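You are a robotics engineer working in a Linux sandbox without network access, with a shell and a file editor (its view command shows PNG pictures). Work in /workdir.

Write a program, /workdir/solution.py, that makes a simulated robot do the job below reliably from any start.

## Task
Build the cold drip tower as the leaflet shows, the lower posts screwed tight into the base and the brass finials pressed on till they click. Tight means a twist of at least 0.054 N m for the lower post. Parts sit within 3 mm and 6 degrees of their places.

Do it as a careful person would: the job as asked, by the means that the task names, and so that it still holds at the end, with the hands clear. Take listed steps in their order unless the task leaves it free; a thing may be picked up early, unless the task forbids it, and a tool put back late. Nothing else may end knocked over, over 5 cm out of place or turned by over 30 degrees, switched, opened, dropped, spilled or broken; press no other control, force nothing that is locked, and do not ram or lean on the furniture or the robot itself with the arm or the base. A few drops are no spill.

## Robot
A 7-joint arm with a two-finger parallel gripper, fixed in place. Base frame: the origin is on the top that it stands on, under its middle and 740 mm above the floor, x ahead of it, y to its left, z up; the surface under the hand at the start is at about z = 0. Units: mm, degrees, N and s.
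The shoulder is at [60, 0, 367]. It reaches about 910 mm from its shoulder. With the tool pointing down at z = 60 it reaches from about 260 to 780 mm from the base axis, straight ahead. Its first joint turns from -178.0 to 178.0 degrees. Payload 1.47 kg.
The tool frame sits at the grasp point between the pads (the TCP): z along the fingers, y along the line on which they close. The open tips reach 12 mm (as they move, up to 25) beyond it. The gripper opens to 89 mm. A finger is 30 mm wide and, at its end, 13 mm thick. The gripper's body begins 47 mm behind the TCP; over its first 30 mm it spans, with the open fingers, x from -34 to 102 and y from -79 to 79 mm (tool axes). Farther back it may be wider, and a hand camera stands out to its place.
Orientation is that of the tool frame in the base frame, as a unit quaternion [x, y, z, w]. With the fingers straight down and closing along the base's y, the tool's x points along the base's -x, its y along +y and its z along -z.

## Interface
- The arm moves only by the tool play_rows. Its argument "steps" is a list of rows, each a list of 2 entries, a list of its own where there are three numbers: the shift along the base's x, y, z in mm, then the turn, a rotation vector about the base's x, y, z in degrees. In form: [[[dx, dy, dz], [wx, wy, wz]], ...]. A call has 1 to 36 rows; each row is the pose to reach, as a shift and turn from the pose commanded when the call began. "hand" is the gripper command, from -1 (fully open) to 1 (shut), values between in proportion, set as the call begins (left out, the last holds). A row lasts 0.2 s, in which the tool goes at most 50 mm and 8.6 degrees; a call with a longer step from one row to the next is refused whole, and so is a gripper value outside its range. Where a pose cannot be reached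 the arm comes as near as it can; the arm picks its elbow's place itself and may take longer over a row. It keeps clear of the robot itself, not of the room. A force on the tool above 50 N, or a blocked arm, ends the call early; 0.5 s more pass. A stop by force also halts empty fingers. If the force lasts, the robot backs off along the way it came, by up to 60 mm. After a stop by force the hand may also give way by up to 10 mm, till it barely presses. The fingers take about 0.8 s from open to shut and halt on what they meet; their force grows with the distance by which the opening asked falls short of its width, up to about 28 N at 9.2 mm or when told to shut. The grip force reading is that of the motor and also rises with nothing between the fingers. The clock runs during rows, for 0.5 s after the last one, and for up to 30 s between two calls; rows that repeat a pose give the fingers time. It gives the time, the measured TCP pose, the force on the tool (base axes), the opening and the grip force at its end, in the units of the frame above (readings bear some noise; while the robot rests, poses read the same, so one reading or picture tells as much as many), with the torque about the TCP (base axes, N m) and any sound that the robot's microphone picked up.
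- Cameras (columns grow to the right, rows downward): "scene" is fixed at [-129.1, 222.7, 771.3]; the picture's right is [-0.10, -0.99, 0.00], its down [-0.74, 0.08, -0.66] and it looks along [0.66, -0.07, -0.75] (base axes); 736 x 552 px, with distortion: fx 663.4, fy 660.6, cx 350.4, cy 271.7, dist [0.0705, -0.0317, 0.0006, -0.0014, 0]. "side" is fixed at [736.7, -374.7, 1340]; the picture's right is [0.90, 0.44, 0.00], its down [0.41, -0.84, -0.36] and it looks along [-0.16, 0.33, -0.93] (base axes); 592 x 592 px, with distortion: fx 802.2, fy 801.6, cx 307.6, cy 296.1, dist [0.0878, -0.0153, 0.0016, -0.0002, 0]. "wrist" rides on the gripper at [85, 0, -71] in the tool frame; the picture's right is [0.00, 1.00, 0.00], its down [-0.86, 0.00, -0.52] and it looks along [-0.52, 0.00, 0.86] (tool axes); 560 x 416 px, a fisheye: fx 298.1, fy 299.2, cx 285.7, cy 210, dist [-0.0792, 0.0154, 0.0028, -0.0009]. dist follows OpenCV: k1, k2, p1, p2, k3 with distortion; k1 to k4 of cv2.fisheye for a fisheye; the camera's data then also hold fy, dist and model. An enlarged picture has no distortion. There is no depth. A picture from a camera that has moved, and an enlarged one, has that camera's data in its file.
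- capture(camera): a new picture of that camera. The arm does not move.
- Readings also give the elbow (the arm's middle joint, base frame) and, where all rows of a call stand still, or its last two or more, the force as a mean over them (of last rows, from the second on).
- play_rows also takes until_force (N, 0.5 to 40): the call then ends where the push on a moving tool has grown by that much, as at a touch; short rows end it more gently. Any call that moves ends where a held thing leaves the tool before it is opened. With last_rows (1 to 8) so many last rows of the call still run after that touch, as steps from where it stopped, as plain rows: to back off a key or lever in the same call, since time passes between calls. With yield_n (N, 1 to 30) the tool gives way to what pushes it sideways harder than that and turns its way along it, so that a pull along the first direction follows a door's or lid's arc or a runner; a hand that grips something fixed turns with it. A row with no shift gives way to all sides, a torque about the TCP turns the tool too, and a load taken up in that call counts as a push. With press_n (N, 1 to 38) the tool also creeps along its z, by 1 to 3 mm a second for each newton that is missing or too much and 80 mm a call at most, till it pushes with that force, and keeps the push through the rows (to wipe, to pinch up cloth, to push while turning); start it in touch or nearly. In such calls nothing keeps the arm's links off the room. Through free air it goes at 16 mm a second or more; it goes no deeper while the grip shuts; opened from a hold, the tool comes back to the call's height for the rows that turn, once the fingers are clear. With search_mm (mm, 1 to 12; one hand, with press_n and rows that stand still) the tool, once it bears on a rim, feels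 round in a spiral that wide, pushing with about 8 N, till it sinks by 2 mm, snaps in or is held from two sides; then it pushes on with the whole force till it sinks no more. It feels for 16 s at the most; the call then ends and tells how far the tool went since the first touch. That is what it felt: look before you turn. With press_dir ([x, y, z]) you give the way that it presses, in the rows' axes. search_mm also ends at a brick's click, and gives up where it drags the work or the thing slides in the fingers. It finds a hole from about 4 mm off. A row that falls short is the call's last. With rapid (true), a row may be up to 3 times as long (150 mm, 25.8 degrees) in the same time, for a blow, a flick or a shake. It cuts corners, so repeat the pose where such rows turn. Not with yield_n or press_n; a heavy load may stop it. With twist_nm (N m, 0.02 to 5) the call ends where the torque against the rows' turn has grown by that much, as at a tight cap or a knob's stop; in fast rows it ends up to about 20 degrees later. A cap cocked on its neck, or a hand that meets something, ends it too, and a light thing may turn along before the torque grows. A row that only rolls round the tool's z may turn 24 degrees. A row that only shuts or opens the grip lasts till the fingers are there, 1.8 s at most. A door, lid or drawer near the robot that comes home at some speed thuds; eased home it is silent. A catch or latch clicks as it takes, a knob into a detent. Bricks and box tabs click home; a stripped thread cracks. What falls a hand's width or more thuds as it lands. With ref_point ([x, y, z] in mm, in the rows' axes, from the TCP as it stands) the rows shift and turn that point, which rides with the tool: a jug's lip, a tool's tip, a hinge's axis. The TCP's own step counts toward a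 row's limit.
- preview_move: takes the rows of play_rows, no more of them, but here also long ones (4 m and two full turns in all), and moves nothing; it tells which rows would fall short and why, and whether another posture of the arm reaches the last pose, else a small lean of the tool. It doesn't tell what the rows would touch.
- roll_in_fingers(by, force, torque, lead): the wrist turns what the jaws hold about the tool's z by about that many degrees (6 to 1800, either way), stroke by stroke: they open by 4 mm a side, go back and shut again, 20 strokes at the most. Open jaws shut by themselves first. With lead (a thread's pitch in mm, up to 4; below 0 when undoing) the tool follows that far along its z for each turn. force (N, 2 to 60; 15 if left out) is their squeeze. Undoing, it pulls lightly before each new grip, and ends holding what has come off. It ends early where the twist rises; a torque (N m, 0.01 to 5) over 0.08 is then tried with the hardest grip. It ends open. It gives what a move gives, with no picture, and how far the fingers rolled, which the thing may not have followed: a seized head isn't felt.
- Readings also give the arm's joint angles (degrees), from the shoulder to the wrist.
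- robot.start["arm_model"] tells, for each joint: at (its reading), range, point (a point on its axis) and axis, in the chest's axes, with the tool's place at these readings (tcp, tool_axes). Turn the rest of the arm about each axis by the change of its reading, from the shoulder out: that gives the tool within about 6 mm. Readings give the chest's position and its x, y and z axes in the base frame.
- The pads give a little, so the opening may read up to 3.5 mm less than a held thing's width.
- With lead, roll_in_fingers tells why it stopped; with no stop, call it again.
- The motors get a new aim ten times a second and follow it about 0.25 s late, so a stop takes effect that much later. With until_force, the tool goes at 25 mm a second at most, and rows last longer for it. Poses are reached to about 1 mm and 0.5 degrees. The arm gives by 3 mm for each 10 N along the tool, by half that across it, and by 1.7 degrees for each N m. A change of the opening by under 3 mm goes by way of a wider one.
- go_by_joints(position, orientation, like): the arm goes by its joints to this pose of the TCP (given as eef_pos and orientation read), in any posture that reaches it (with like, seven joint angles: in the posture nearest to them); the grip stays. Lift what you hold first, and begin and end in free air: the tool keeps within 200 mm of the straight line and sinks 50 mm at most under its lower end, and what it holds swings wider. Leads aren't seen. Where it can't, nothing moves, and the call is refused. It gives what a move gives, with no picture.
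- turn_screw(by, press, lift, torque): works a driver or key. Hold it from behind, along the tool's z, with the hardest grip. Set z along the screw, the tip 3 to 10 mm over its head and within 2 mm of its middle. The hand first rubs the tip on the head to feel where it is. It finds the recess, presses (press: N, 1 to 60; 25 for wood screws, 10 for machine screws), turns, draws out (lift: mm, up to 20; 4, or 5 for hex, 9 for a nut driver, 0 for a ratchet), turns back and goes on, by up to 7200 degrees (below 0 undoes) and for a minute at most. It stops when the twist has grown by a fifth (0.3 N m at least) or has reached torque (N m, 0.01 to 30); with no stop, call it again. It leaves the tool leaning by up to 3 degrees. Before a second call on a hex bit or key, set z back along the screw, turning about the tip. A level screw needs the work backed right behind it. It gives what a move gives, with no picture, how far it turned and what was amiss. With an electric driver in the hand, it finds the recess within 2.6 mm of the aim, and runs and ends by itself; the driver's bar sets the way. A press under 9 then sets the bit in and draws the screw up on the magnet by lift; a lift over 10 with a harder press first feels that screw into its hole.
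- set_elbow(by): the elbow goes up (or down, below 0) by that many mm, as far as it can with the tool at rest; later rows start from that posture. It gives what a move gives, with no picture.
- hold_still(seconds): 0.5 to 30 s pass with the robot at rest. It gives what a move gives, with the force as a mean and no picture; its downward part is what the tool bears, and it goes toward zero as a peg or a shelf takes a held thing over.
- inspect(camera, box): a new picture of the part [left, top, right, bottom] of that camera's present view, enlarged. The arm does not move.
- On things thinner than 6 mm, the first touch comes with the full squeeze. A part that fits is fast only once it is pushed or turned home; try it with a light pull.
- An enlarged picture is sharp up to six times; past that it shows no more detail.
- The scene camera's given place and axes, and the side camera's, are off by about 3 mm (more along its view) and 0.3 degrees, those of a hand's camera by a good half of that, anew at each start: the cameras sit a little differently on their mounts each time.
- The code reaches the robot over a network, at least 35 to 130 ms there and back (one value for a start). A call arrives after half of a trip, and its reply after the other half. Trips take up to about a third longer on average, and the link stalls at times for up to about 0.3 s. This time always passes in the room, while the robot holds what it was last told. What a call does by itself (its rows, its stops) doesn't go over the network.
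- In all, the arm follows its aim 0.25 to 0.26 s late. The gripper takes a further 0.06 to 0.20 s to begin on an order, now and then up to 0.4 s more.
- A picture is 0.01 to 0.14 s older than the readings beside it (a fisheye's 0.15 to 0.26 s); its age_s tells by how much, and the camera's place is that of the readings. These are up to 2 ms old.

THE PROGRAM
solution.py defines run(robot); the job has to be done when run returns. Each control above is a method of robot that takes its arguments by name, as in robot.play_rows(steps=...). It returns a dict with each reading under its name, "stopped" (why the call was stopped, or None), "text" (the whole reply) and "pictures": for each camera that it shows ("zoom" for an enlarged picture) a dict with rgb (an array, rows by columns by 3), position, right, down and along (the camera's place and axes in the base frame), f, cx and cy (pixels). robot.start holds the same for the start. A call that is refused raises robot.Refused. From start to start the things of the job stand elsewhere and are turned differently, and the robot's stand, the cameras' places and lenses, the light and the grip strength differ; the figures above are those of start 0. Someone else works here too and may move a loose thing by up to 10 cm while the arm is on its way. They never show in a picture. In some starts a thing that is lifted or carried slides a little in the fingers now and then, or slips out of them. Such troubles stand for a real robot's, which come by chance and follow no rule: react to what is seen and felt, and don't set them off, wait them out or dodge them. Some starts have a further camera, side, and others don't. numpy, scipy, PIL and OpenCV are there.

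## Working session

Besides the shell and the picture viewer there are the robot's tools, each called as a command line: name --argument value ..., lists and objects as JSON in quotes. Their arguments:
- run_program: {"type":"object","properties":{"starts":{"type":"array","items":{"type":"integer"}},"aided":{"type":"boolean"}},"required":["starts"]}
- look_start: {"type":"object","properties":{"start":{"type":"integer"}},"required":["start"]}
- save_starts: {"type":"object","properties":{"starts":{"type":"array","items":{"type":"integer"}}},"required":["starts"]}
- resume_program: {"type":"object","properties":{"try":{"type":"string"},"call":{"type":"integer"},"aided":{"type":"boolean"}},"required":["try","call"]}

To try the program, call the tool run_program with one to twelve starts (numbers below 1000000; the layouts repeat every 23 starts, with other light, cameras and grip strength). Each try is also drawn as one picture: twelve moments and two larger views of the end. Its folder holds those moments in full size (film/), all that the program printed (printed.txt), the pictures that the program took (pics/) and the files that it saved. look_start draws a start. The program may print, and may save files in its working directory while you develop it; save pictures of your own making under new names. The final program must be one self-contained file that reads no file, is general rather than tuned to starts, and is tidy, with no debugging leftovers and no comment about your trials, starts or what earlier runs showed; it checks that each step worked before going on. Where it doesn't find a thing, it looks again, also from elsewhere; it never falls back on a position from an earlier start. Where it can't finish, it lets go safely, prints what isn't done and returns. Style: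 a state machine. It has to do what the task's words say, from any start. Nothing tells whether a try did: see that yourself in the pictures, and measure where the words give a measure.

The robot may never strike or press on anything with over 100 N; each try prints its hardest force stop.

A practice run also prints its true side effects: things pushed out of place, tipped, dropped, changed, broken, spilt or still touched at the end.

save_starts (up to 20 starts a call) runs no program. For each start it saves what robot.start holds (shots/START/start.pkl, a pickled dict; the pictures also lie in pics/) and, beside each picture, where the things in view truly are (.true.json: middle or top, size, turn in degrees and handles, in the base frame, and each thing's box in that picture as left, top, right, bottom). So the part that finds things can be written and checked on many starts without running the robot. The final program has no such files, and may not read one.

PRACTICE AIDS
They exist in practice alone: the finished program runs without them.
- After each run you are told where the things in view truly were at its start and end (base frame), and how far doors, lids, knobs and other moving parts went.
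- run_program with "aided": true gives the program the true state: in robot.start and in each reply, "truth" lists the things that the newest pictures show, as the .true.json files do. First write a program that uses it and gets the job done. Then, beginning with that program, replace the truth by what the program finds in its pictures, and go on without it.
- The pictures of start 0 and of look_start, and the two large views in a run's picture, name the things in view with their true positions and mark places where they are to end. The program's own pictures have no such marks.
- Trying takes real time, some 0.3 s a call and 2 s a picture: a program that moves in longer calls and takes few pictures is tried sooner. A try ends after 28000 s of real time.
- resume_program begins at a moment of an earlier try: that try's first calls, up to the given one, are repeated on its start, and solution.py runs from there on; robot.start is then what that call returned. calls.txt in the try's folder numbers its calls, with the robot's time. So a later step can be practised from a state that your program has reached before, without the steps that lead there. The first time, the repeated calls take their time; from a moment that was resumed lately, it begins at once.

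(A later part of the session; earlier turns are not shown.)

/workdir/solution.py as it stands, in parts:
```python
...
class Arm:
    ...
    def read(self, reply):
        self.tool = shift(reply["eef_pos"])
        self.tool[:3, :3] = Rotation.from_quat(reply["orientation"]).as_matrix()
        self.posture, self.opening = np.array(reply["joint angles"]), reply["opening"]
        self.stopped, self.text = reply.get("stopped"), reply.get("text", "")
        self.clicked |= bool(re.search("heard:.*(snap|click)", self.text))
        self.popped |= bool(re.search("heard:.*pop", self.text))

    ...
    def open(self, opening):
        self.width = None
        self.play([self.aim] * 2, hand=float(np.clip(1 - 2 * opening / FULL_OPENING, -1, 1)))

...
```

View /workdir/tmp/m.png

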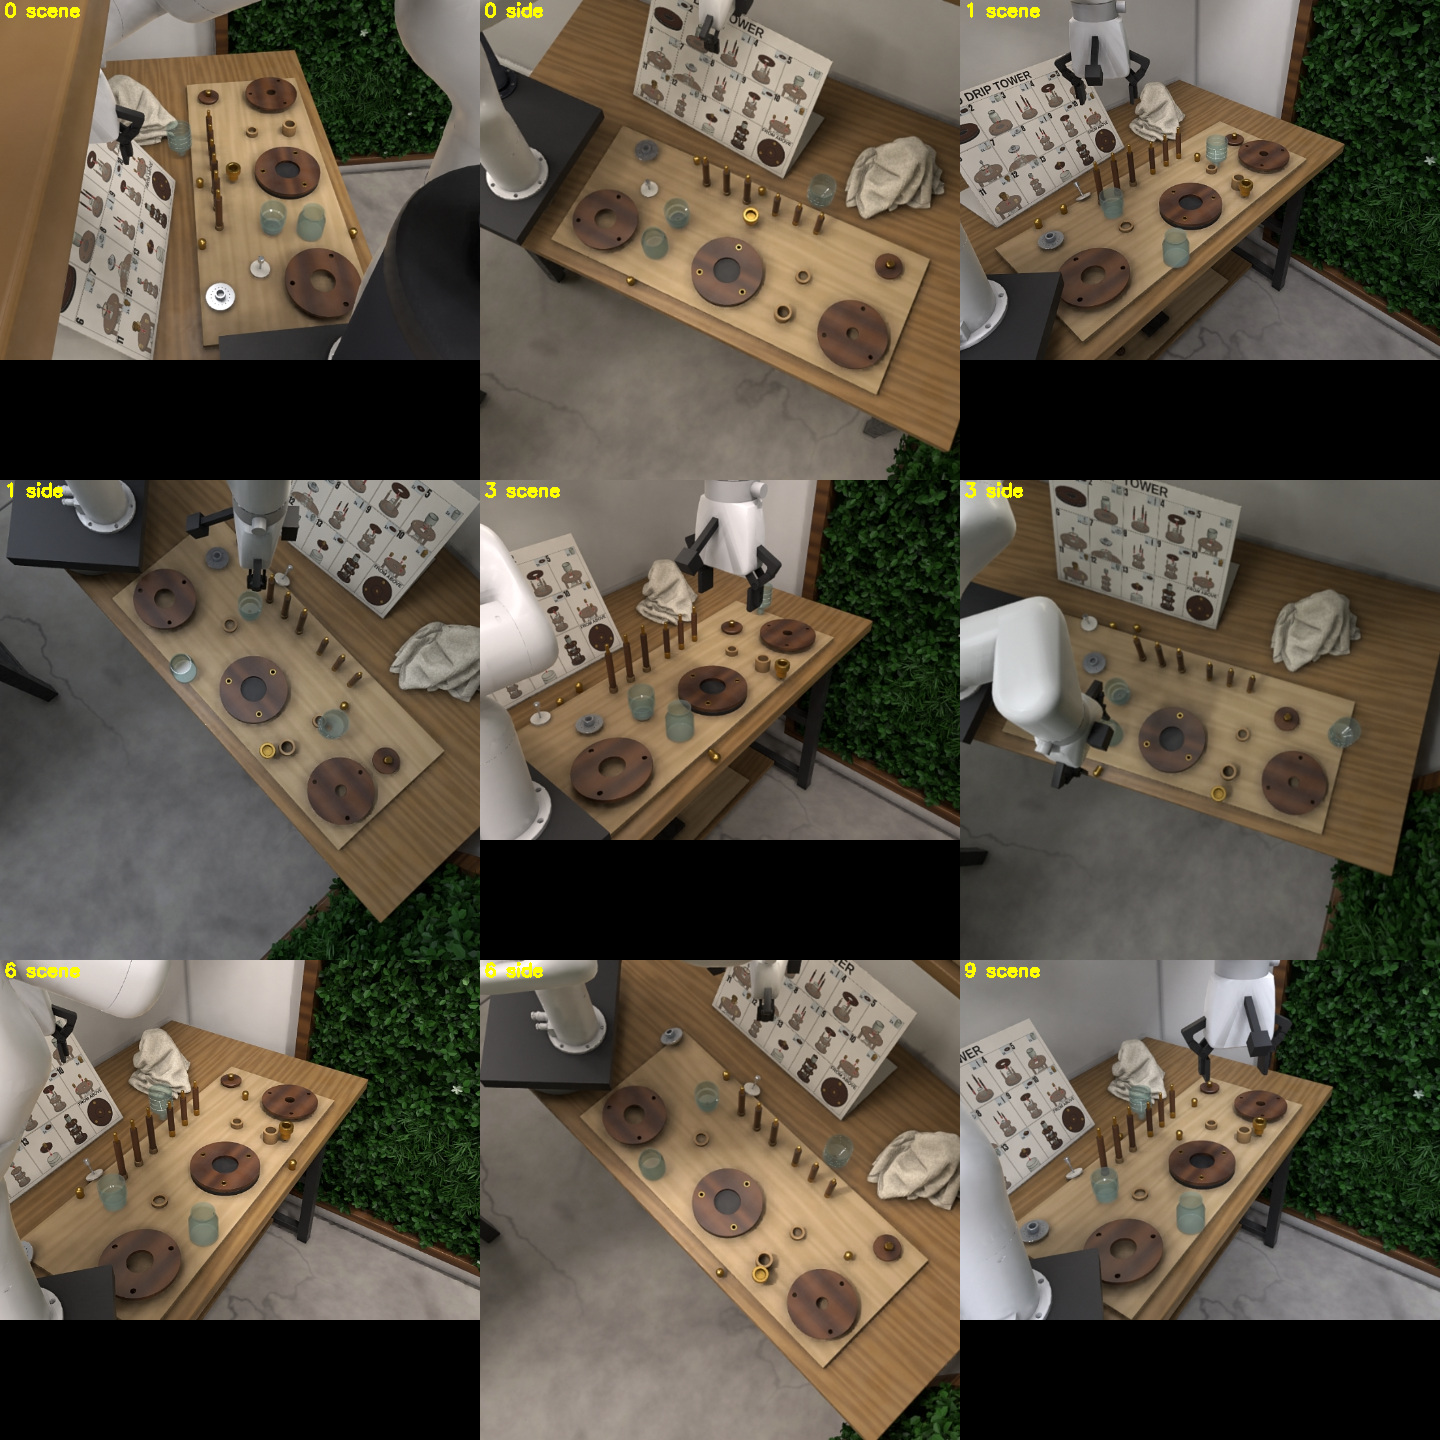

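```bash
cd /workdir; ls; wc -l src/*.py dev/*.py; cat dev/build.sh; cat dev/harness.py; cat dev/h_drop.py; cat dev/sum.sh
```

```text
dev
pics
runs
shots
solution.py
src
start0
tmp
   477 src/1_geometry.py
   686 src/2_vision.py
   321 src/3_planning.py
   570 src/4_machine.py
    15 dev/armov.py
    26 dev/armpic.py
    41 dev/cal.py
    27 dev/calls.py
    91 dev/core.py
    72 dev/data.py
    12 dev/e1.py
    23 dev/e2.py
    24 dev/e3.py
    32 dev/e4.py
     7 dev/ed.py
    19 dev/err.py
    42 dev/geo.py
    12 dev/h_arm.py
    13 dev/h_arm2.py
    24 dev/h_drop.py
    19 dev/h_hand.py
    18 dev/h_ref.py
     6 dev/h_survey.py
    77 dev/harness.py
    16 dev/held.py
    45 dev/kin.py
    35 dev/kin0.py
    70 dev/mock.py
    10 dev/mont.py
    12 dev/pecks.py
    15 dev/pics.py
   163 dev/pre.py
    17 dev/shapes0.py
    13 dev/show.py
  2054 dev/sol.py
    27 dev/sv.py
    14 dev/t1.py
    11 dev/x2.py
    41 dev/x3.py
    66 dev/xlib.py
  5263 total
cd /workdir; cat src/[1-4]_*.py > dev/sol.py; cat dev/sol.py dev/harness.py $1 > solution.py


# ---- development harness ----
import pickle as _pk, time as _tm, traceback as _tb, os as _os
cv2.setNumThreads(1)
_LOG = None
def log(*a):
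    print(*a, file=_LOG, flush=True)
class _Proxy:
    def __init__(s, robot):
        s.r, s.start, s.Refused, s.n, s.tag, s.t, s.truth = robot, robot.start, robot.Refused, 0, '', 0, None
        s.last = robot.start
    def __getattr__(s, name):
        def f(**k):
            try: r = getattr(s.r, name)(**k)
            except s.Refused as e:
                log('   REFUSED', name, e, np.round(s.last['joint angles']), {a: np.round(b) for a, b in k.items() if a in ('position', 'like')}); raise
            s.n += 1; r0 = r
            if 'eef_pos' in r: s.last = r
            else: r = dict(s.last, **r)
            s.t = r['time_s']
            extra = [l for l in r['text'].split('\n') if l.strip() and not l.startswith(('time_s', 'eef_pos', 'orient', 'ft_force', 'torque', 'opening', 'gripper_f', 'joint', 'elbow', 'chest', 'stops so', 'mean force'))]
            kk = {a: (len(b) if a == 'steps' else b) for a, b in k.items() if a not in ('position', 'orientation', 'like', 'camera')}
            if name != 'hold_still':
                log('  ', s.n, '%.0f' % r['time_s'], name, kk, r['eef_pos'], 'o', r['opening'], 'F', r['ft_force'], 'q', np.round(r['joint angles']).astype(int).tolist(), ' ; '.join(extra)[:200] if name != 'inspect' else '')
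            if name == 'inspect':
                p = dict(r['pictures']['zoom']); p['rgb'] = cv2.imencode('.png', p['rgb'])[1]
                _pk.dump(dict(pic=p, state={a: r[a] for a in ('eef_pos', 'orientation', 'opening', 'joint angles')}, truth=r.get('truth')), open('%03d_%s.pkl' % (s.n, s.tag), 'wb'))
            return r0
        return f
def _spy(name):
    fn = globals()[name]
    def f(*a, **k):
        t = _tm.process_time(); first = a[0]; before = first.pose if isinstance(first, Body) else a[1]
        r = fn(*a, **k)
        if name == 'find_held':
            b = r.body; log('   @', name, b.shape.name, '%.2f' % r.score, twist(inv(a[2]) @ before, inv(a[2]) @ b.pose).round(1), '%.1fs' % (_tm.process_time() - t))
            _pk.dump((b.shape.name, before, b.pose, _P.n), open('%03d_held.dat' % _P.n, 'wb'))
        else:
            V = a[1] if isinstance(a[1], list) else [a[1]]
            log('   @', name, first.shape.name, r, '%.2f' % edge_score(first, V, a[2]), twist(before, first.pose).round(1), first.centre.round(1))
            _pk.dump((first.shape.name, before, first.pose, _P.n, [(b.shape.name, b.pose) for b in a[2] if isinstance(b.shape, Shape) and b.shape.name != 'holder']), open('%03d_%s.dat' % (_P.n, name), 'wb'))
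        return r
    globals()[name] = f
def _dump(b):
    sc = b.scene
    return dict(base=sc.base.pose, leaflet=sc.leaflet.pose, cloth=[(c.shape.rounding, c.pose) for c in sc.cloth], loose=[(x.shape.name, x.pose) for x in sc.loose],
                placed={i: x.pose for i, x in sc.placed.items()}, mount=b.arm.lens.mount, colour=b.arm.lens.board_colour, posture=b.arm.posture, camera=b.arm.camera, index=b.index)
class Stop(Exception): pass
def run(robot):
    global _LOG, _P
    _LOG = open('log.txt', 'w'); np.set_printoptions(precision=2, suppress=True, linewidth=200); t0 = _tm.time()
    _P = _Proxy(robot)
    for n in ('still_there', 'find_held', 'is_seated'): _spy(n)
    def wrap(name):
        fn = getattr(Builder, name)
        def f(self):
            _P.tag = name; c = _tm.process_time()
            log(name, self.index, self.index is not None and self.step.shape.name, 'real %.0f' % (_tm.time() - t0))
            if name in ('choose', 'review'): _pk.dump(_dump(self), open('%03d_scene.dat' % _P.n, 'wb'))
            if name == STOP_AT or _P.t > MAX_T: print('dev stop'); raise Stop
            try: r = fn(self)
            except Setback as e:
                log('SETBACK', name, e); raise
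            if name in ('survey', 'search'): log('   @ found', [(x.shape.name, x.centre.round().tolist(), round(angle_between(x.axis, Z))) for x in self.scene.loose], 'missing', [x.name for x in self.scene.missing()], 'mount', twist(np.eye(4), self.arm.lens.mount), 'base', twist(np.eye(4), self.scene.base.pose))
            if name in ('choose', 'make_way') and r.__name__ == 'approach': p = self.plan; log('   @ plan', p.body.shape.name, p.body.centre.round(), 'T%.0f' % angle_between(p.body.axis, Z), 'lean', p.grip.lean, 'hold', p.hold[:3, 3].round(), 'cost %.1f' % p.cost, 'cpu %.1f' % (_tm.process_time() - c))
            return r
        f.__name__ = name; setattr(Builder, name, f)
    src = open(__file__).read() if '__file__' in globals() and _os.path.exists(__file__) else ''
    for n in STATES: wrap(n)
    try: HOOK(_P)
    except Stop: pass
    except Exception: log(_tb.format_exc()); print(_tb.format_exc()[-200:])
    print('sim %.0f real %.0f cpu %.0f' % (_P.t, _tm.time() - t0, _tm.process_time()))
STATES = 'find_board survey choose make_way approach grasp lift carry seat press screw release verify set_down search recover review finish give_up'.split()
STOP_AT = None; MAX_T = 2400; SETBACKS_PER_STEP = 6
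def HOOK(robot): Builder(robot).run()
# ---- test hook: lets go of some parts in mid-carry, to practise the recovery ----
import random as _rd
MAX_T = 3200; SETBACKS_PER_STEP = 6
DROPS = {31: [4, 12, 16], 32: [5, 8, 15], 34: [6, 11, 17], 35: [3, 7, 13]}
def HOOK(robot):
    start = int(_os.getcwd().split('start')[-1]); rnd = _rd.Random(start)
    which = DROPS.get(start)
    todo = {i: (rnd.uniform(25, 60) if rnd.random() < 0.35 else rnd.uniform(60, 420)) for i in range(18) if (rnd.random() < 0.3 if which is None else i in which)}
    log('   @ drops', {i: round(d) for i, d in todo.items()})
    b = Builder(robot); real = Arm.play
    def play(self, poses, **o):
        if self.holds() and _P.tag in ('lift', 'carry') and not b.aside and b.index in todo and not o:
            at = self.aim
            for k, p in enumerate(poses):
                todo[b.index] -= norm(p[:3, 3] - at[:3, 3]); at = p
                if todo[b.index] < 0:
                    del todo[b.index]; real(self, poses[:k + 1]); log('   @ FORCED DROP', b.body.shape.name, Body(b.body.shape, self.tool @ b.hold).centre.round())
                    rest = (poses[k + 1:k + 4] or [p] * 2)
                    self.call('play_rows', steps=[twist(self.aim, q).reshape(2, 3).tolist() for q in rest], hand=float(np.clip(1 - 2 * (self.opening + 12) / FULL_OPENING, -1, 1)))
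                    self.aim = rest[-1]
                    return real(self, [self.aim] * 3, hand=1)
        return real(self, poses, **o)
    Arm.play = play
    b.run()
# sh dev/sum.sh RUN [shape]: one line for each decision
grep -E "^(Set|SET|make_way|screw|search|give_up|review|Traceback)|@ (plan|FORCED|drops|found)|slid|heard|roll_in" runs/$1/log.txt | python3 -c "
import sys,re
sh=sys.argv[1] if len(sys.argv)>1 else None
for l in sys.stdin:
    l=re.sub(r' real \d+| cpu [\d.]+','',l.strip())
    if '@ found' in l:
        F=re.findall(r\"\('([^']*)', \[([^]]*)\], (\d+)\)\",l); l='found '+'; '.join('%s %s T%s'%(n,c.replace('.0','').replace(' ',''),t) for n,c,t in F if (sh and sh in n) or int(t)>3)+' '+re.search(r'missing \[[^]]*\]',l).group(0)
    elif 'roll_in' in l: l=re.sub(r\"roll_in_fingers \{'by': (-?\d+)[^}]*\}\",r'roll\1',re.sub(r' q \[[^]]*\]','',l))
    elif 'heard' in l: l=' '.join(l.split()[:1])+' '+re.search(r'heard[^;]*',l).group(0)
    print(l[:230])
" $2
```

```bash
cd /workdir; cat src/4_machine.py
```

```text
# ------------------------------------------------------------------------------------------------
# The job
# ------------------------------------------------------------------------------------------------

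# Where the hand's camera goes and what it looks at, from the foot of the base.
BASE_VIEWS = [((-120, 0, 290), (0, 0, 20)), ((60, -130, 260), (0, 0, 20)), ((40, 140, 280), (0, 0, 20))]
SURVEY_VIEWS = [((-140, -30, 390), (-240, 30, 0)), ((-200, 230, 390), (-250, 180, 0)),
                ((0, 230, 390), (0, 180, 0)), ((180, 210, 390), (250, 180, 0)),
                ((200, -30, 390), (260, 20, 0)), ((30, -50, 390), (0, 40, 0))]
EVERYWHERE = (np.array([[-90, -90, 100], [90, 90, 330]]), WORK_SPACE)  # on the tower, and on the table
SEAT_SEARCH = [transform(turn(Z, 137.5 * k), 0.45 * np.sqrt(max(0, k - 1)) * X) for k in range(30)]
SETBACKS_PER_STEP = 10
THREAD_LEAD = 1.25


class Setback(Exception):
    """Something did not go as planned."""


class Refusal(Setback):
    """The robot would not do as it was asked."""


def eased(pose_at, step, swing):
    """Runs of poses from pose_at(0) to pose_at(1) that start and end gently, within a row's limits."""
    shares = np.linspace(0, 1, 41)
    poses = [pose_at(share) for share in shares]
    moves = norm(np.reshape([twist(a, b) for a, b in zip(poses, poses[1:])], (-1, 2, 3)), axis=2)
    effort = np.r_[0, np.cumsum(np.max(moves / [step, swing], 1) + 1e-6)]
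    runs = int(effort[-1] / 23) + 1
    time = np.linspace(0, 1, int(1.5 * effort[-1] / runs) + 3)[1:]
    return [[pose_at(share) for share in
             np.interp((run + time ** 2 * (3 - 2 * time)) * effort[-1] / runs, effort, shares)]
            for run in range(runs)]


class Arm:
    """The robot's controls in terms of poses."""

    def __init__(self, robot):
        self.robot, self.lens, self.width = robot, Lens(), None
        self.clicked = self.popped = False  # whether a finial has been heard to go on, or to come off
        self.read(robot.start)
        self.aim = self.tool
        self.fisheye = robot.start["pictures"]["wrist"]
        self.camera = inv(self.tool) @ View(self.fisheye, self.lens).given

    @property
    def stance(self):
        return Stance(0, self.aim, self.posture)

    def read(self, reply):
        self.tool = shift(reply["eef_pos"])
        self.tool[:3, :3] = Rotation.from_quat(reply["orientation"]).as_matrix()
        self.posture, self.opening = np.array(reply["joint angles"]), reply["opening"]
        self.stopped, self.text = reply.get("stopped"), reply.get("text", "")
        self.clicked |= bool(re.search("heard:.*(snap|click)", self.text))
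        self.popped |= bool(re.search("heard:.*pop", self.text))

    def call(self, control, **arguments):
        try:
            reply = getattr(self.robot, control)(**arguments)
        except self.robot.Refused as refusal:
            raise Refusal(f"{control} was refused: {refusal}") from None
        if "eef_pos" in reply:
            self.read(reply)
        return reply

    def holds(self):
        return self.width is not None and self.opening > 2.5

    def moved(self, goal, may_touch=False):
        """Checks how the last call ended, and tells whether that was at a touch."""
        self.aim = self.tool if self.stopped else goal
        if self.width is not None and abs(self.opening - self.width) > 4:
            self.width = self.opening
            raise Setback("the part slid in the fingers" if self.holds() else "the part left the fingers")
        if self.stopped and not (may_touch and "as much as was asked" in self.stopped):
            raise Setback(self.stopped)
        if "leant on" in self.text and self.width is None:
            raise Setback("the arm touched something")
        return bool(self.stopped)

    def play(self, poses, **options):
        steps = [twist(self.aim, pose).reshape(2, 3).tolist() for pose in poses]
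        self.call("play_rows", steps=steps, **options)
        return self.moved(poses[-1], "until_force" in options)

    def line(self, goal, step=25):
        start, change = self.aim, twist(self.aim, goal)
        for poses in eased(lambda share: twisted(start, share * change), step, 6):
            self.play(poses)

    def feel(self, goal, force, step=2.5):
        """Goes slowly to the goal, or till it meets that force. Tells whether it did."""
        change = twist(self.aim, goal)
        count = min(36, 1 + int(norm(change[:3]) / step))
        return self.play([twisted(self.aim, change * (i + 1) / count) for i in range(count)], until_force=force)

    def swing(self, posture):
        goal = link_poses(posture)[-1]
        self.call("go_by_joints", position=goal[:3, 3].tolist(), like=posture.tolist(),
                  orientation=Rotation.from_matrix(goal[:3, :3]).as_quat().tolist())
        self.moved(goal)

    def open(self, opening):
        self.width = None
        self.play([self.aim] * 2, hand=float(np.clip(1 - 2 * opening / FULL_OPENING, -1, 1)))

    def shut(self, width):
        """Shuts the fingers, and tells whether they met something of that width."""
        self.play([self.aim] * 4, hand=1)
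        self.width = self.opening if abs(self.opening - width + 1) < 4 else None
        return self.holds()

    def roll(self, degrees, torque):
        """Screws the post between the fingers, and tells whether the twist rose to the torque."""
        self.width = None
        self.call("roll_in_fingers", by=degrees, torque=torque, force=15, lead=THREAD_LEAD * np.sign(degrees))
        self.aim = self.tool
        if "hold nothing" in self.text:
            raise Setback("the post is not between the fingers")
        return "rose to the torque" in self.text

    def look(self, target, radius):
        """A sharp view, from the hand's camera, of what lies within the radius of the target."""
        self.call("hold_still", seconds=0.8)
        lens, (height, width) = self.fisheye, self.fisheye["rgb"].shape[:2]
        local = transform(inv(self.tool @ self.camera), target)
        angle = np.radians(angle_between(local, Z))
        angle *= 1 + np.dot(lens["dist"], angle ** np.array([2, 4, 6, 8]))
        half = np.clip(lens["f"] * np.arctan(radius / norm(local)), 36, height / 2 - 1)
        middle = np.clip(lens["f"] * angle * unit(local[:2]) + [lens["cx"], lens["cy"]],
                         half, [width - half, height - half])
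        reply = self.call("inspect", camera="wrist", box=[int(edge) for edge in (*middle - half, *middle + half)])
        return View(reply["pictures"]["zoom"], self.lens, self.tool, self.opening)

    def overview(self):
        height, width = self.robot.start["pictures"]["scene"]["rgb"].shape[:2]
        return View(self.call("inspect", camera="scene", box=[0, 0, width, height])["pictures"]["zoom"], Lens())


class Builder:
    """The state machine. Each state is a method that returns the next, or None at the end."""

    def __init__(self, robot):
        self.arm, self.scene = Arm(robot), None
        self.index, self.setbacks = None, Counter()  # the leaflet's step, and each step's setbacks
        self.body = self.plan = self.hold = None  # the part at hand, and its pose in the tool frame
        self.places = self.place = None  # where that part may go, and where it is going
        self.aside, self.shifted = False, []  # whether it only goes aside, and what has gone aside
        self.last_seen = None  # where to look first for a part that has gone astray

    def run(self):
        state = self.find_board
        while state:
            try:
                state = state()
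            except Setback as setback:
                print(f"Setback in {state.__name__}: {setback}")
                self.setbacks[self.index] += 1
                state = self.recover if self.setbacks[self.index] <= SETBACKS_PER_STEP + 1 else self.give_up

    # Helpers

    @property
    def step(self):
        return STEPS[self.index]

    def obstacles(self):
        return self.scene.obstacles(self.body if self.arm.holds() else None)

    def balls(self):
        """Balls that fill the hand and what it holds, in the tool frame."""
        hand = hand_balls(self.arm.opening)
        return np.r_[hand, carried(self.hold, self.body.shape.skin)] if self.arm.holds() else hand

    def route_to(self, stance):
        return stance and plan_route(self.arm.posture, stance, self.balls(), self.obstacles(), self.arm.holds())

    def go(self, route, opening=None):
        """Takes the arm along the route, with what it holds, and there sets the fingers' opening."""
        if not route:
            raise Setback("there is no clear way")
        for waypoint, by_rows in route:
            try:
                if by_rows:
                    self.arm.line(waypoint.tool, 30)
                else:
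                    self.arm.swing(waypoint.posture)
            except Refusal:
                self.scene.shunned.append(Body(Block((0, 0, 0)), link_poses(waypoint.posture)[5]))
                raise
        if opening and abs(opening - self.arm.opening) > 3:
            self.arm.open(opening)

    def views_from(self, sights, radius, upright=False):
        """Views along those of the sights, each an eye and a target, that the hand can get to."""
        arm, views = self.arm, []
        for eye, target in sights:
            stances = plan_view(eye, target, arm.camera, self.obstacles(), arm.posture, upright)
            route = first(self.route_to(stance) for stance in stances)
            if route:
                self.go(route, FULL_OPENING)
                views.append(arm.look(target, radius))
        if len(views) < 2:
            raise Setback("the camera cannot be taken to where it should look from")
        return views

    def views_of(self, layout, radius, upright=False):
        raised = np.array([0.35 * self.scene.tower_height() * Z, 0 * Z])
        return self.views_from([transform(self.scene.base.pose, pair + raised) for pair in layout], radius, upright)

    def views_round(self, target, radius, height, spread, count=3):
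        """Views of the target from all round; after each setback they are taken from other sides."""
        about = self.scene.base.pose @ turn(Z, 37 * max(0, self.setbacks[self.index] - 1))
        eyes = target + height * Z - spread * circle(count) @ about[:3, :3].T
        return self.views_from([(eye, target) for eye in eyes], radius)

    def table_views(self):
        return self.views_of(SURVEY_VIEWS, 225)

    def tower_views(self):
        top = self.scene.tower_height()
        middle = transform(self.scene.base.pose, top / 2 * Z)
        return self.views_round(middle, 110 + top / 3, 200 + top / 6, 250, 4)

    def check_tower(self, views):
        """Tells whether the views show the tower whole. A step whose part is found elsewhere is taken back."""
        scene, further = self.scene, []
        for index, body in sorted(scene.placed.items(), reverse=True):
            if scene.lies_open(index) and not is_seated(Body(body.shape, body.pose), views, scene.obstacles(body)):
                further = further or self.table_views()
                finder = Finder(views + further, scene, scene.inlays + scene.parts(body))
                found = first(finder.find([body.shape], region, SURE) for region in EVERYWHERE)
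                if found and not scene.in_seat(found[0], index):
                    del scene.placed[index]
                    scene.loose += found
        return not further

    def withdraw(self):
        """Takes the open fingers off the part."""
        arm = self.arm
        way = retreat(arm.stance, arm.opening, self.scene.obstacles(), -NEAR)
        arm.line(way[0].tool if way else shift(30 * unit(Z - arm.aim[:3, 2])) @ arm.aim, 12)
        arm.line(way[1].tool if way else shift(40 * Z) @ arm.aim, 22)

    def see_hold(self):
        """Looks how the part lies in the fingers now, and tells whether it is seen there."""
        arm, shape = self.arm, self.body.shape
        expected = arm.tool @ self.hold
        view = arm.look(Body(shape, expected).centre, 1.1 * shape.size + 10)
        score, body = find_held(shape, expected, arm.tool, view, [self.scene.base, *self.scene.placed.values()])
        if score > CLOSE_SCORE[shape.material]:
            self.hold = inv(arm.tool) @ body.pose
        return score > CLOSE_SCORE[shape.material]

    def see_part(self):
        """Looks whether the part still is where it was seen, and sets its pose afresh."""
        body, scene = self.body, self.scene
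        view = self.arm.look(body.centre, 1.15 * body.shape.size + 10)
        if not still_there(body, view, scene.obstacles(body), 1 - 0.3 * ramp(len(scene.tried), 2, 5)):
            scene.doubt(body)
            raise Setback(f"the {body.shape.name} is not where it was seen")

    def put_stance(self):
        return best_put(self.body, self.hold, self.arm.opening, self.places, self.obstacles(), self.arm.posture, -0.5)

    def height_over_place(self):
        return (self.arm.tool @ self.hold)[2, 3] - self.place[2, 3]

    def settle(self, body):
        """Notes that the part at hand now stands there on its own."""
        self.scene.loose.remove(self.body)
        self.scene.loose.append(body)
        self.body, self.last_seen = body, body.centre

    def let_go(self, body):
        self.arm.open(self.arm.opening + 9)
        self.settle(body)
        self.withdraw()

    def lower_anywhere(self):
        """Lowers what the hand holds till it bears on something, and lets go."""
        while self.arm.aim[2, 3] > 0 and not self.arm.feel(shift(-100 * Z) @ self.arm.aim, 3):
            pass
        self.let_go(Body(self.body.shape, self.arm.tool @ self.hold))

    # States

    def find_board(self):
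        """Finds the board in the scene camera, and failing that from other places as well."""
        arm, views = self.arm, []
        for bearing in (None, -15, -55, 25):
            if bearing is not None:
                arm.line(shift(max(0, 330 - arm.aim[2, 3]) * Z) @ arm.aim)
                lookout = turn(Z, bearing) @ shift([400, 0, 330]) @ turn(Y, 160) @ turn(Z, 180)
                arm.swing(stances_for(lookout, STAND, arm.posture)[0].posture)
                views.append(arm.look(transform(lookout, 350 * Z - 70 * X), 270))
            views.append(arm.overview())
            score, base = find_board(views)
            if score > 0.45:
                self.scene = Scene(base)
                return self.survey
        raise Setback("the board is not to be seen")

    def survey(self):
        """Measures the base, learns how the hand's camera sits, and finds all that is on the table."""
        scene, lens = self.scene, self.arm.lens
        close, wide = self.views_of(BASE_VIEWS, 110, upright=True), self.table_views()
        lens.board_colour = board_colour(wide, scene.base)
        base = measure_base(scene, close, wide)
        if base is None:
            raise Setback("the base is not where it seemed to be")
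        leaflet = find_leaflet(wide, base)
        self.scene = Scene(base, leaflet, find_cloth(wide, base, leaflet))
        self.scene.take_stock(wide + close, [WORK_SPACE], FAIR)
        return self.choose

    def choose(self):
        """Picks the leaflet's next step, a part for it, and a way to bring that to its seat."""
        scene, arm = self.scene, self.arm
        if arm.popped:
            scene.loose += [scene.placed.pop(i) for i in list(scene.placed) if STEPS[i].shape is FINIAL]
            arm.popped = False
        self.index = next((i for i in range(len(STEPS)) if i not in scene.placed), None)
        if self.index is None:
            return self.review
        shape, self.aside = self.step.shape, False
        bodies = [body for body in scene.loose if body.shape is shape]
        if not bodies:
            raise Setback(f"no {shape.name} has been found")
        seated = [body for body in bodies if scene.in_seat(body, self.index)]
        if seated and shape not in (LOWER, FINIAL):
            self.body = seated[0]
            return self.verify
        self.places = turned_places(shape, scene.seat(self.index) @ shift(self.step.short * Z))
        plans = [plan_transfer(body, self.places, scene, arm.posture, exact=True) for body in seated or bodies]
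        self.plan = cheapest(filter(None, plans))
        return self.approach if self.plan else self.make_way

    def make_way(self):
        """Sets the part down so that it can be gripped better, or else moves a neighbour aside."""
        scene, self.aside = self.scene, True
        self.setbacks[self.index] += 1
        part = next(body for body in scene.loose if body.shape is self.step.shape)
        options = [(part, False)] if part.shape in STEADY else []
        options += [(part, True)] if part.axis[2] < 0.8 else []
        seat = scene.seat(self.index)[:3, 3]
        others = [body for body in scene.loose if body is not part and body not in self.shifted]
        for body in sorted(others, key=lambda b: min(norm(b.centre - part.centre), norm(b.centre - seat)))[:3]:
            options.append((body, body.shape not in STEADY))
        for body, lying in options if self.setbacks[self.index] <= SETBACKS_PER_STEP else ():
            self.places = spare_places(body, scene, lying)
            self.plan = plan_transfer(body, self.places, scene, self.arm.posture, exact=False)
            if self.plan:
                return self.approach
        self.last_seen = part.centre
        raise Setback(f"the {part.shape.name} cannot be gripped")

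    def approach(self):
        """Goes to just short of the part, and looks whether it still is where it was seen."""
        plan, body = self.plan, self.plan.body
        self.body, self.last_seen = body, body.centre
        self.scene.tried.append(body.pose @ inv(plan.hold))
        if self.arm.opening > plan.grip.opening:
            self.arm.open(plan.grip.opening)
        self.go(self.route_to(plan.hover), plan.grip.opening)
        self.see_part()
        self.arm.line(shift(plan.back) @ body.pose @ inv(plan.hold), 22)
        self.see_part()
        return self.grasp

    def grasp(self):
        arm, body, plan = self.arm, self.body, self.plan
        tool = body.pose @ inv(plan.hold)
        if arm.feel(tool, 5, 5):
            if norm(arm.tool[:3, 3] - tool[:3, 3]) > 3:
                raise Setback(f"the fingers met something on their way to the {body.shape.name}")
            arm.line(shift(0.8 * unit(plan.back)) @ arm.aim)
        if not arm.shut(plan.grip.width):
            arm.open(plan.grip.opening)
            raise Setback(f"the fingers missed the {body.shape.name}")
        landing = transform(inv(arm.tool), tool[:3, 3])
        self.hold, arm.clicked = shift(landing * [1, 0, 1]) @ plan.hold, False
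        if not self.aside and self.scene.in_seat(body, self.index):
            self.place = self.scene.seat(self.index)
            return self.screw if body.shape is LOWER else self.press
        return self.lift

    def lift(self):
        """Takes the part out of where it lies, away from the table's edge, and up over the other parts."""
        arm, body, base = self.arm, self.body, self.scene.base
        balls, obstacles = self.balls(), self.obstacles()
        at_edge = base.local(arm.aim[:3, 3])[1] < TABLE[0, 1] + 80 and arm.aim[2, 3] < 100
        low = at_edge and way_out(arm.stance, balls, obstacles, [Z], 18, -1)
        inward = (base.pose @ turn(Z, np.array([0, 25, -25, 50, -50])))[:, :3, 1] + 0.2 * Z
        inland = low and way_out(low, balls, obstacles, inward, 90, 3)
        if inland:
            arm.line(low.tool, 10)
            arm.line(inland.tool, 20)
        else:
            directions = [Z, body.axis * np.sign(body.axis[2]), *leaning_axes(Z, 30, 8), *leaning_axes(Z, 75, 8)]
            lifted = way_out(arm.stance, balls, obstacles, directions, 40, -NEAR)
            arm.line(lifted.tool if lifted else shift(40 * Z) @ arm.aim, 10)
        lowest = carried(arm.aim, balls)[:, 2].min()
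        raised = lowest < 90 and way_out(arm.stance, balls, obstacles, [Z], 105 - lowest, 3)
        if raised:
            arm.line(raised.tool)
        return self.carry

    def carry(self):
        """Brings the part to just over its place, and there looks how it lies in the fingers."""
        arm, height = self.arm, 35 if self.aside else self.step.entry - self.step.short + 22
        for _ in range(3):
            put = self.put_stance()
            if not put:
                break
            self.place = put.tool @ self.hold
            self.go(self.route_to(stance_after(put, shift(height * Z) @ put.tool, self.obstacles())))
            if not self.see_hold() and not self.aside:
                raise Setback(f"the {self.body.shape.name} is not seen in the fingers")
            tool = self.place @ inv(self.hold)
            room = clearance(carried(tool, hand_balls(arm.opening + 4)), self.obstacles()) > -1
            if room and np.abs(twist(put.tool, tool)).max() < 8:
                return self.set_down if self.aside else self.seat
        raise Setback(f"the {self.body.shape.name} cannot be brought to its place as it is held")

    def seat(self):
        """Lowers the part into its seat; where it lands on the rim, tries again all round."""
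        arm, step = self.arm, self.step
        beyond, arm.clicked = 0 if step.shape is FILTER else 3.5, False
        for attempt, offset in enumerate(SEAT_SEARCH):
            goal = shift(offset) @ self.place @ inv(self.hold)
            arm.line(shift((step.entry - step.short + 4) * Z) @ goal, 10)
            arm.feel(shift(-beyond * Z) @ goal, 4)
            if attempt % 8 == 0 and self.height_over_place() > 3 and not arm.clicked:
                self.see_hold()
            if self.height_over_place() < (6 if step.shape is FINIAL else 3):
                return {LOWER: self.screw, FINIAL: self.press}.get(step.shape, self.release)
        raise Setback(f"the {step.shape.name} does not go into its seat")

    def press(self):
        """Presses the finial on till it clicks. One that does not give at all has clicked before."""
        arm = self.arm
        for force in (8, 14, 20):
            if not arm.clicked:
                arm.feel(shift(-(5 + force / 3) * Z) @ arm.aim, force, 1.5)
        if not arm.clicked and self.height_over_place() > 1.5:
            raise Setback("the finial does not click")
        return self.release

    def screw(self):
        """Screws the lower post in till it is tight, holding it from straight above."""
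        arm, scene = self.arm, self.scene
        post = Body(LOWER, self.place)
        if angle_between(self.hold[:3, 2], -Z) > 2 or norm(transform(self.hold, 90 * Z)[:2]) > 1.5:
            self.let_go(post)
            self.go(self.route_to(plan_screwing(post, scene.obstacles(), arm.posture)), 28)
            if arm.feel(shift(-60 * Z) @ arm.aim, 5, 5):
                raise Setback("the fingers met something on their way to the post")
        else:
            self.settle(post)
        if not any(arm.roll(1500, 0.08) for _ in range(3)) or not any(arm.roll(90, 0.11) for _ in range(2)):
            raise Setback("the post does not come tight")
        post.pose = scene.seat(self.index)
        self.withdraw()
        return self.verify

    def release(self):
        self.let_go(Body(self.step.shape, self.place @ shift(-self.step.short * Z)))
        return self.verify

    def verify(self):
        """Looks whether the part sits in its seat: from here, and in doubt from all round."""
        body, scene = self.body, self.scene
        views = [self.arm.look(body.centre, 1.15 * body.shape.size + 10)]
        if not is_seated(body, views, scene.obstacles(body)):
            views = self.views_round(body.centre, body.shape.size + 25, 220, 170)
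            if not is_seated(body, views, scene.obstacles(body)):
                scene.doubt(body)
                raise Setback(f"the {body.shape.name} does not sit in its seat")
        scene.loose.remove(body)
        scene.placed[self.index], scene.shunned, scene.tried = body, [], []
        return self.choose

    def set_down(self):
        """Sets the part down out of the way and lets go of it."""
        arm = self.arm
        goal = self.place @ inv(self.hold)
        arm.line(shift(30 * Z) @ goal, 10)
        arm.feel(shift(-6 * Z) @ goal, 2)
        self.let_go(Body(self.body.shape, arm.tool @ self.hold))
        self.shifted.append(self.body)
        return self.search

    def search(self):
        """Looks round where a part was last seen, and then wherever else a missing one may be."""
        scene, views, round_tower = self.scene, [], []
        if self.setbacks[self.index] > SETBACKS_PER_STEP:
            return self.give_up
        spot = None if self.last_seen is None else scene.base.local(self.last_seen) * [1, 1, 0]
        if spot is not None and norm(spot) < 130:
            round_tower = self.tower_views()
            scene.take_stock(round_tower, EVERYWHERE, SURE)
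        elif spot is not None:
            height = max(290, scene.tower_height() + 320 - norm(spot))
            views = self.views_round(transform(scene.base.pose, spot + 20 * Z), 150, height, 120)
            scene.take_stock(views, [np.clip(spot + [[-140, -140, -99], [140, 140, 199]], *WORK_SPACE)], SURE)
        if scene.missing():
            views += self.table_views()
            scene.take_stock(views, [WORK_SPACE], SURE)
        if scene.missing() and not round_tower:
            round_tower = self.tower_views()
            scene.take_stock(round_tower, EVERYWHERE, SURE)
        if self.index is not None and self.step.shape in scene.missing():
            fallen_in = Body(self.step.shape, scene.seat(self.index))
            scene.loose += [fallen_in] * is_seated(fallen_in, round_tower, scene.obstacles())
        if scene.missing():
            scene.take_stock(views + round_tower, EVERYWHERE, FAIR, gate=0.12)
        if round_tower:
            self.check_tower(round_tower)
        self.last_seen, scene.doubted = None, [body for body in scene.doubted if body.shape in scene.missing()]
        return self.choose

    def recover(self):
        """After a setback: frees the hand without harm, then looks at the table afresh."""
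        arm, scene = self.arm, self.scene
        if scene is None or scene.unseen:
            return self.find_board
        if arm.holds():
            self.see_hold()
            self.aside, shape = True, self.body.shape
            spare = [spare_places(self.body, scene, lying) for lying in (False, True) if lying or shape in STEADY]
            for self.places in [*spare[:-1], turned_places(shape, self.body.pose), spare[-1]]:
                if self.put_stance():
                    return self.lift
            self.lower_anywhere()
        elif arm.width is not None:
            self.last_seen = arm.tool[:3, 3]
            scene.doubt(self.body)
            arm.open(8)
        if clearance(carried(arm.aim, hand_balls(arm.opening)), scene.obstacles()) < 25:
            self.withdraw()
        return self.search

    def review(self):
        """Looks at the finished tower from all round, and goes back for any part that has come off."""
        if not self.check_tower(self.tower_views()):
            self.last_seen = None
            raise Setback("a part of the tower is not seen in its seat")
        return self.choose if self.arm.popped else self.finish

    def finish(self):
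        print("The tower is built.")

    def give_up(self):
        """Lets go safely and tells what is left."""
        try:
            if self.arm.holds():
                self.lower_anywhere()
        except Setback as setback:
            print(f"The hand could not be cleared: {setback}")
        placed = self.scene.placed if self.scene else {}
        left = [step.shape.name for i, step in enumerate(STEPS) if i not in placed]
        print("Not done:", ", ".join(left) or "the last look at the finished tower")


def run(robot):
    Builder(robot).run()
```

```bash
cd /workdir; sh dev/build.sh; python -c "import ast;ast.parse(open('solution.py').read())"; tail -3 solution.py
```

```text
STATES = 'find_board survey choose make_way approach grasp lift carry seat press screw release verify set_down search recover review finish give_up'.split()
STOP_AT = None; MAX_T = 2400; SETBACKS_PER_STEP = 6
def HOOK(robot): Builder(robot).run()
```

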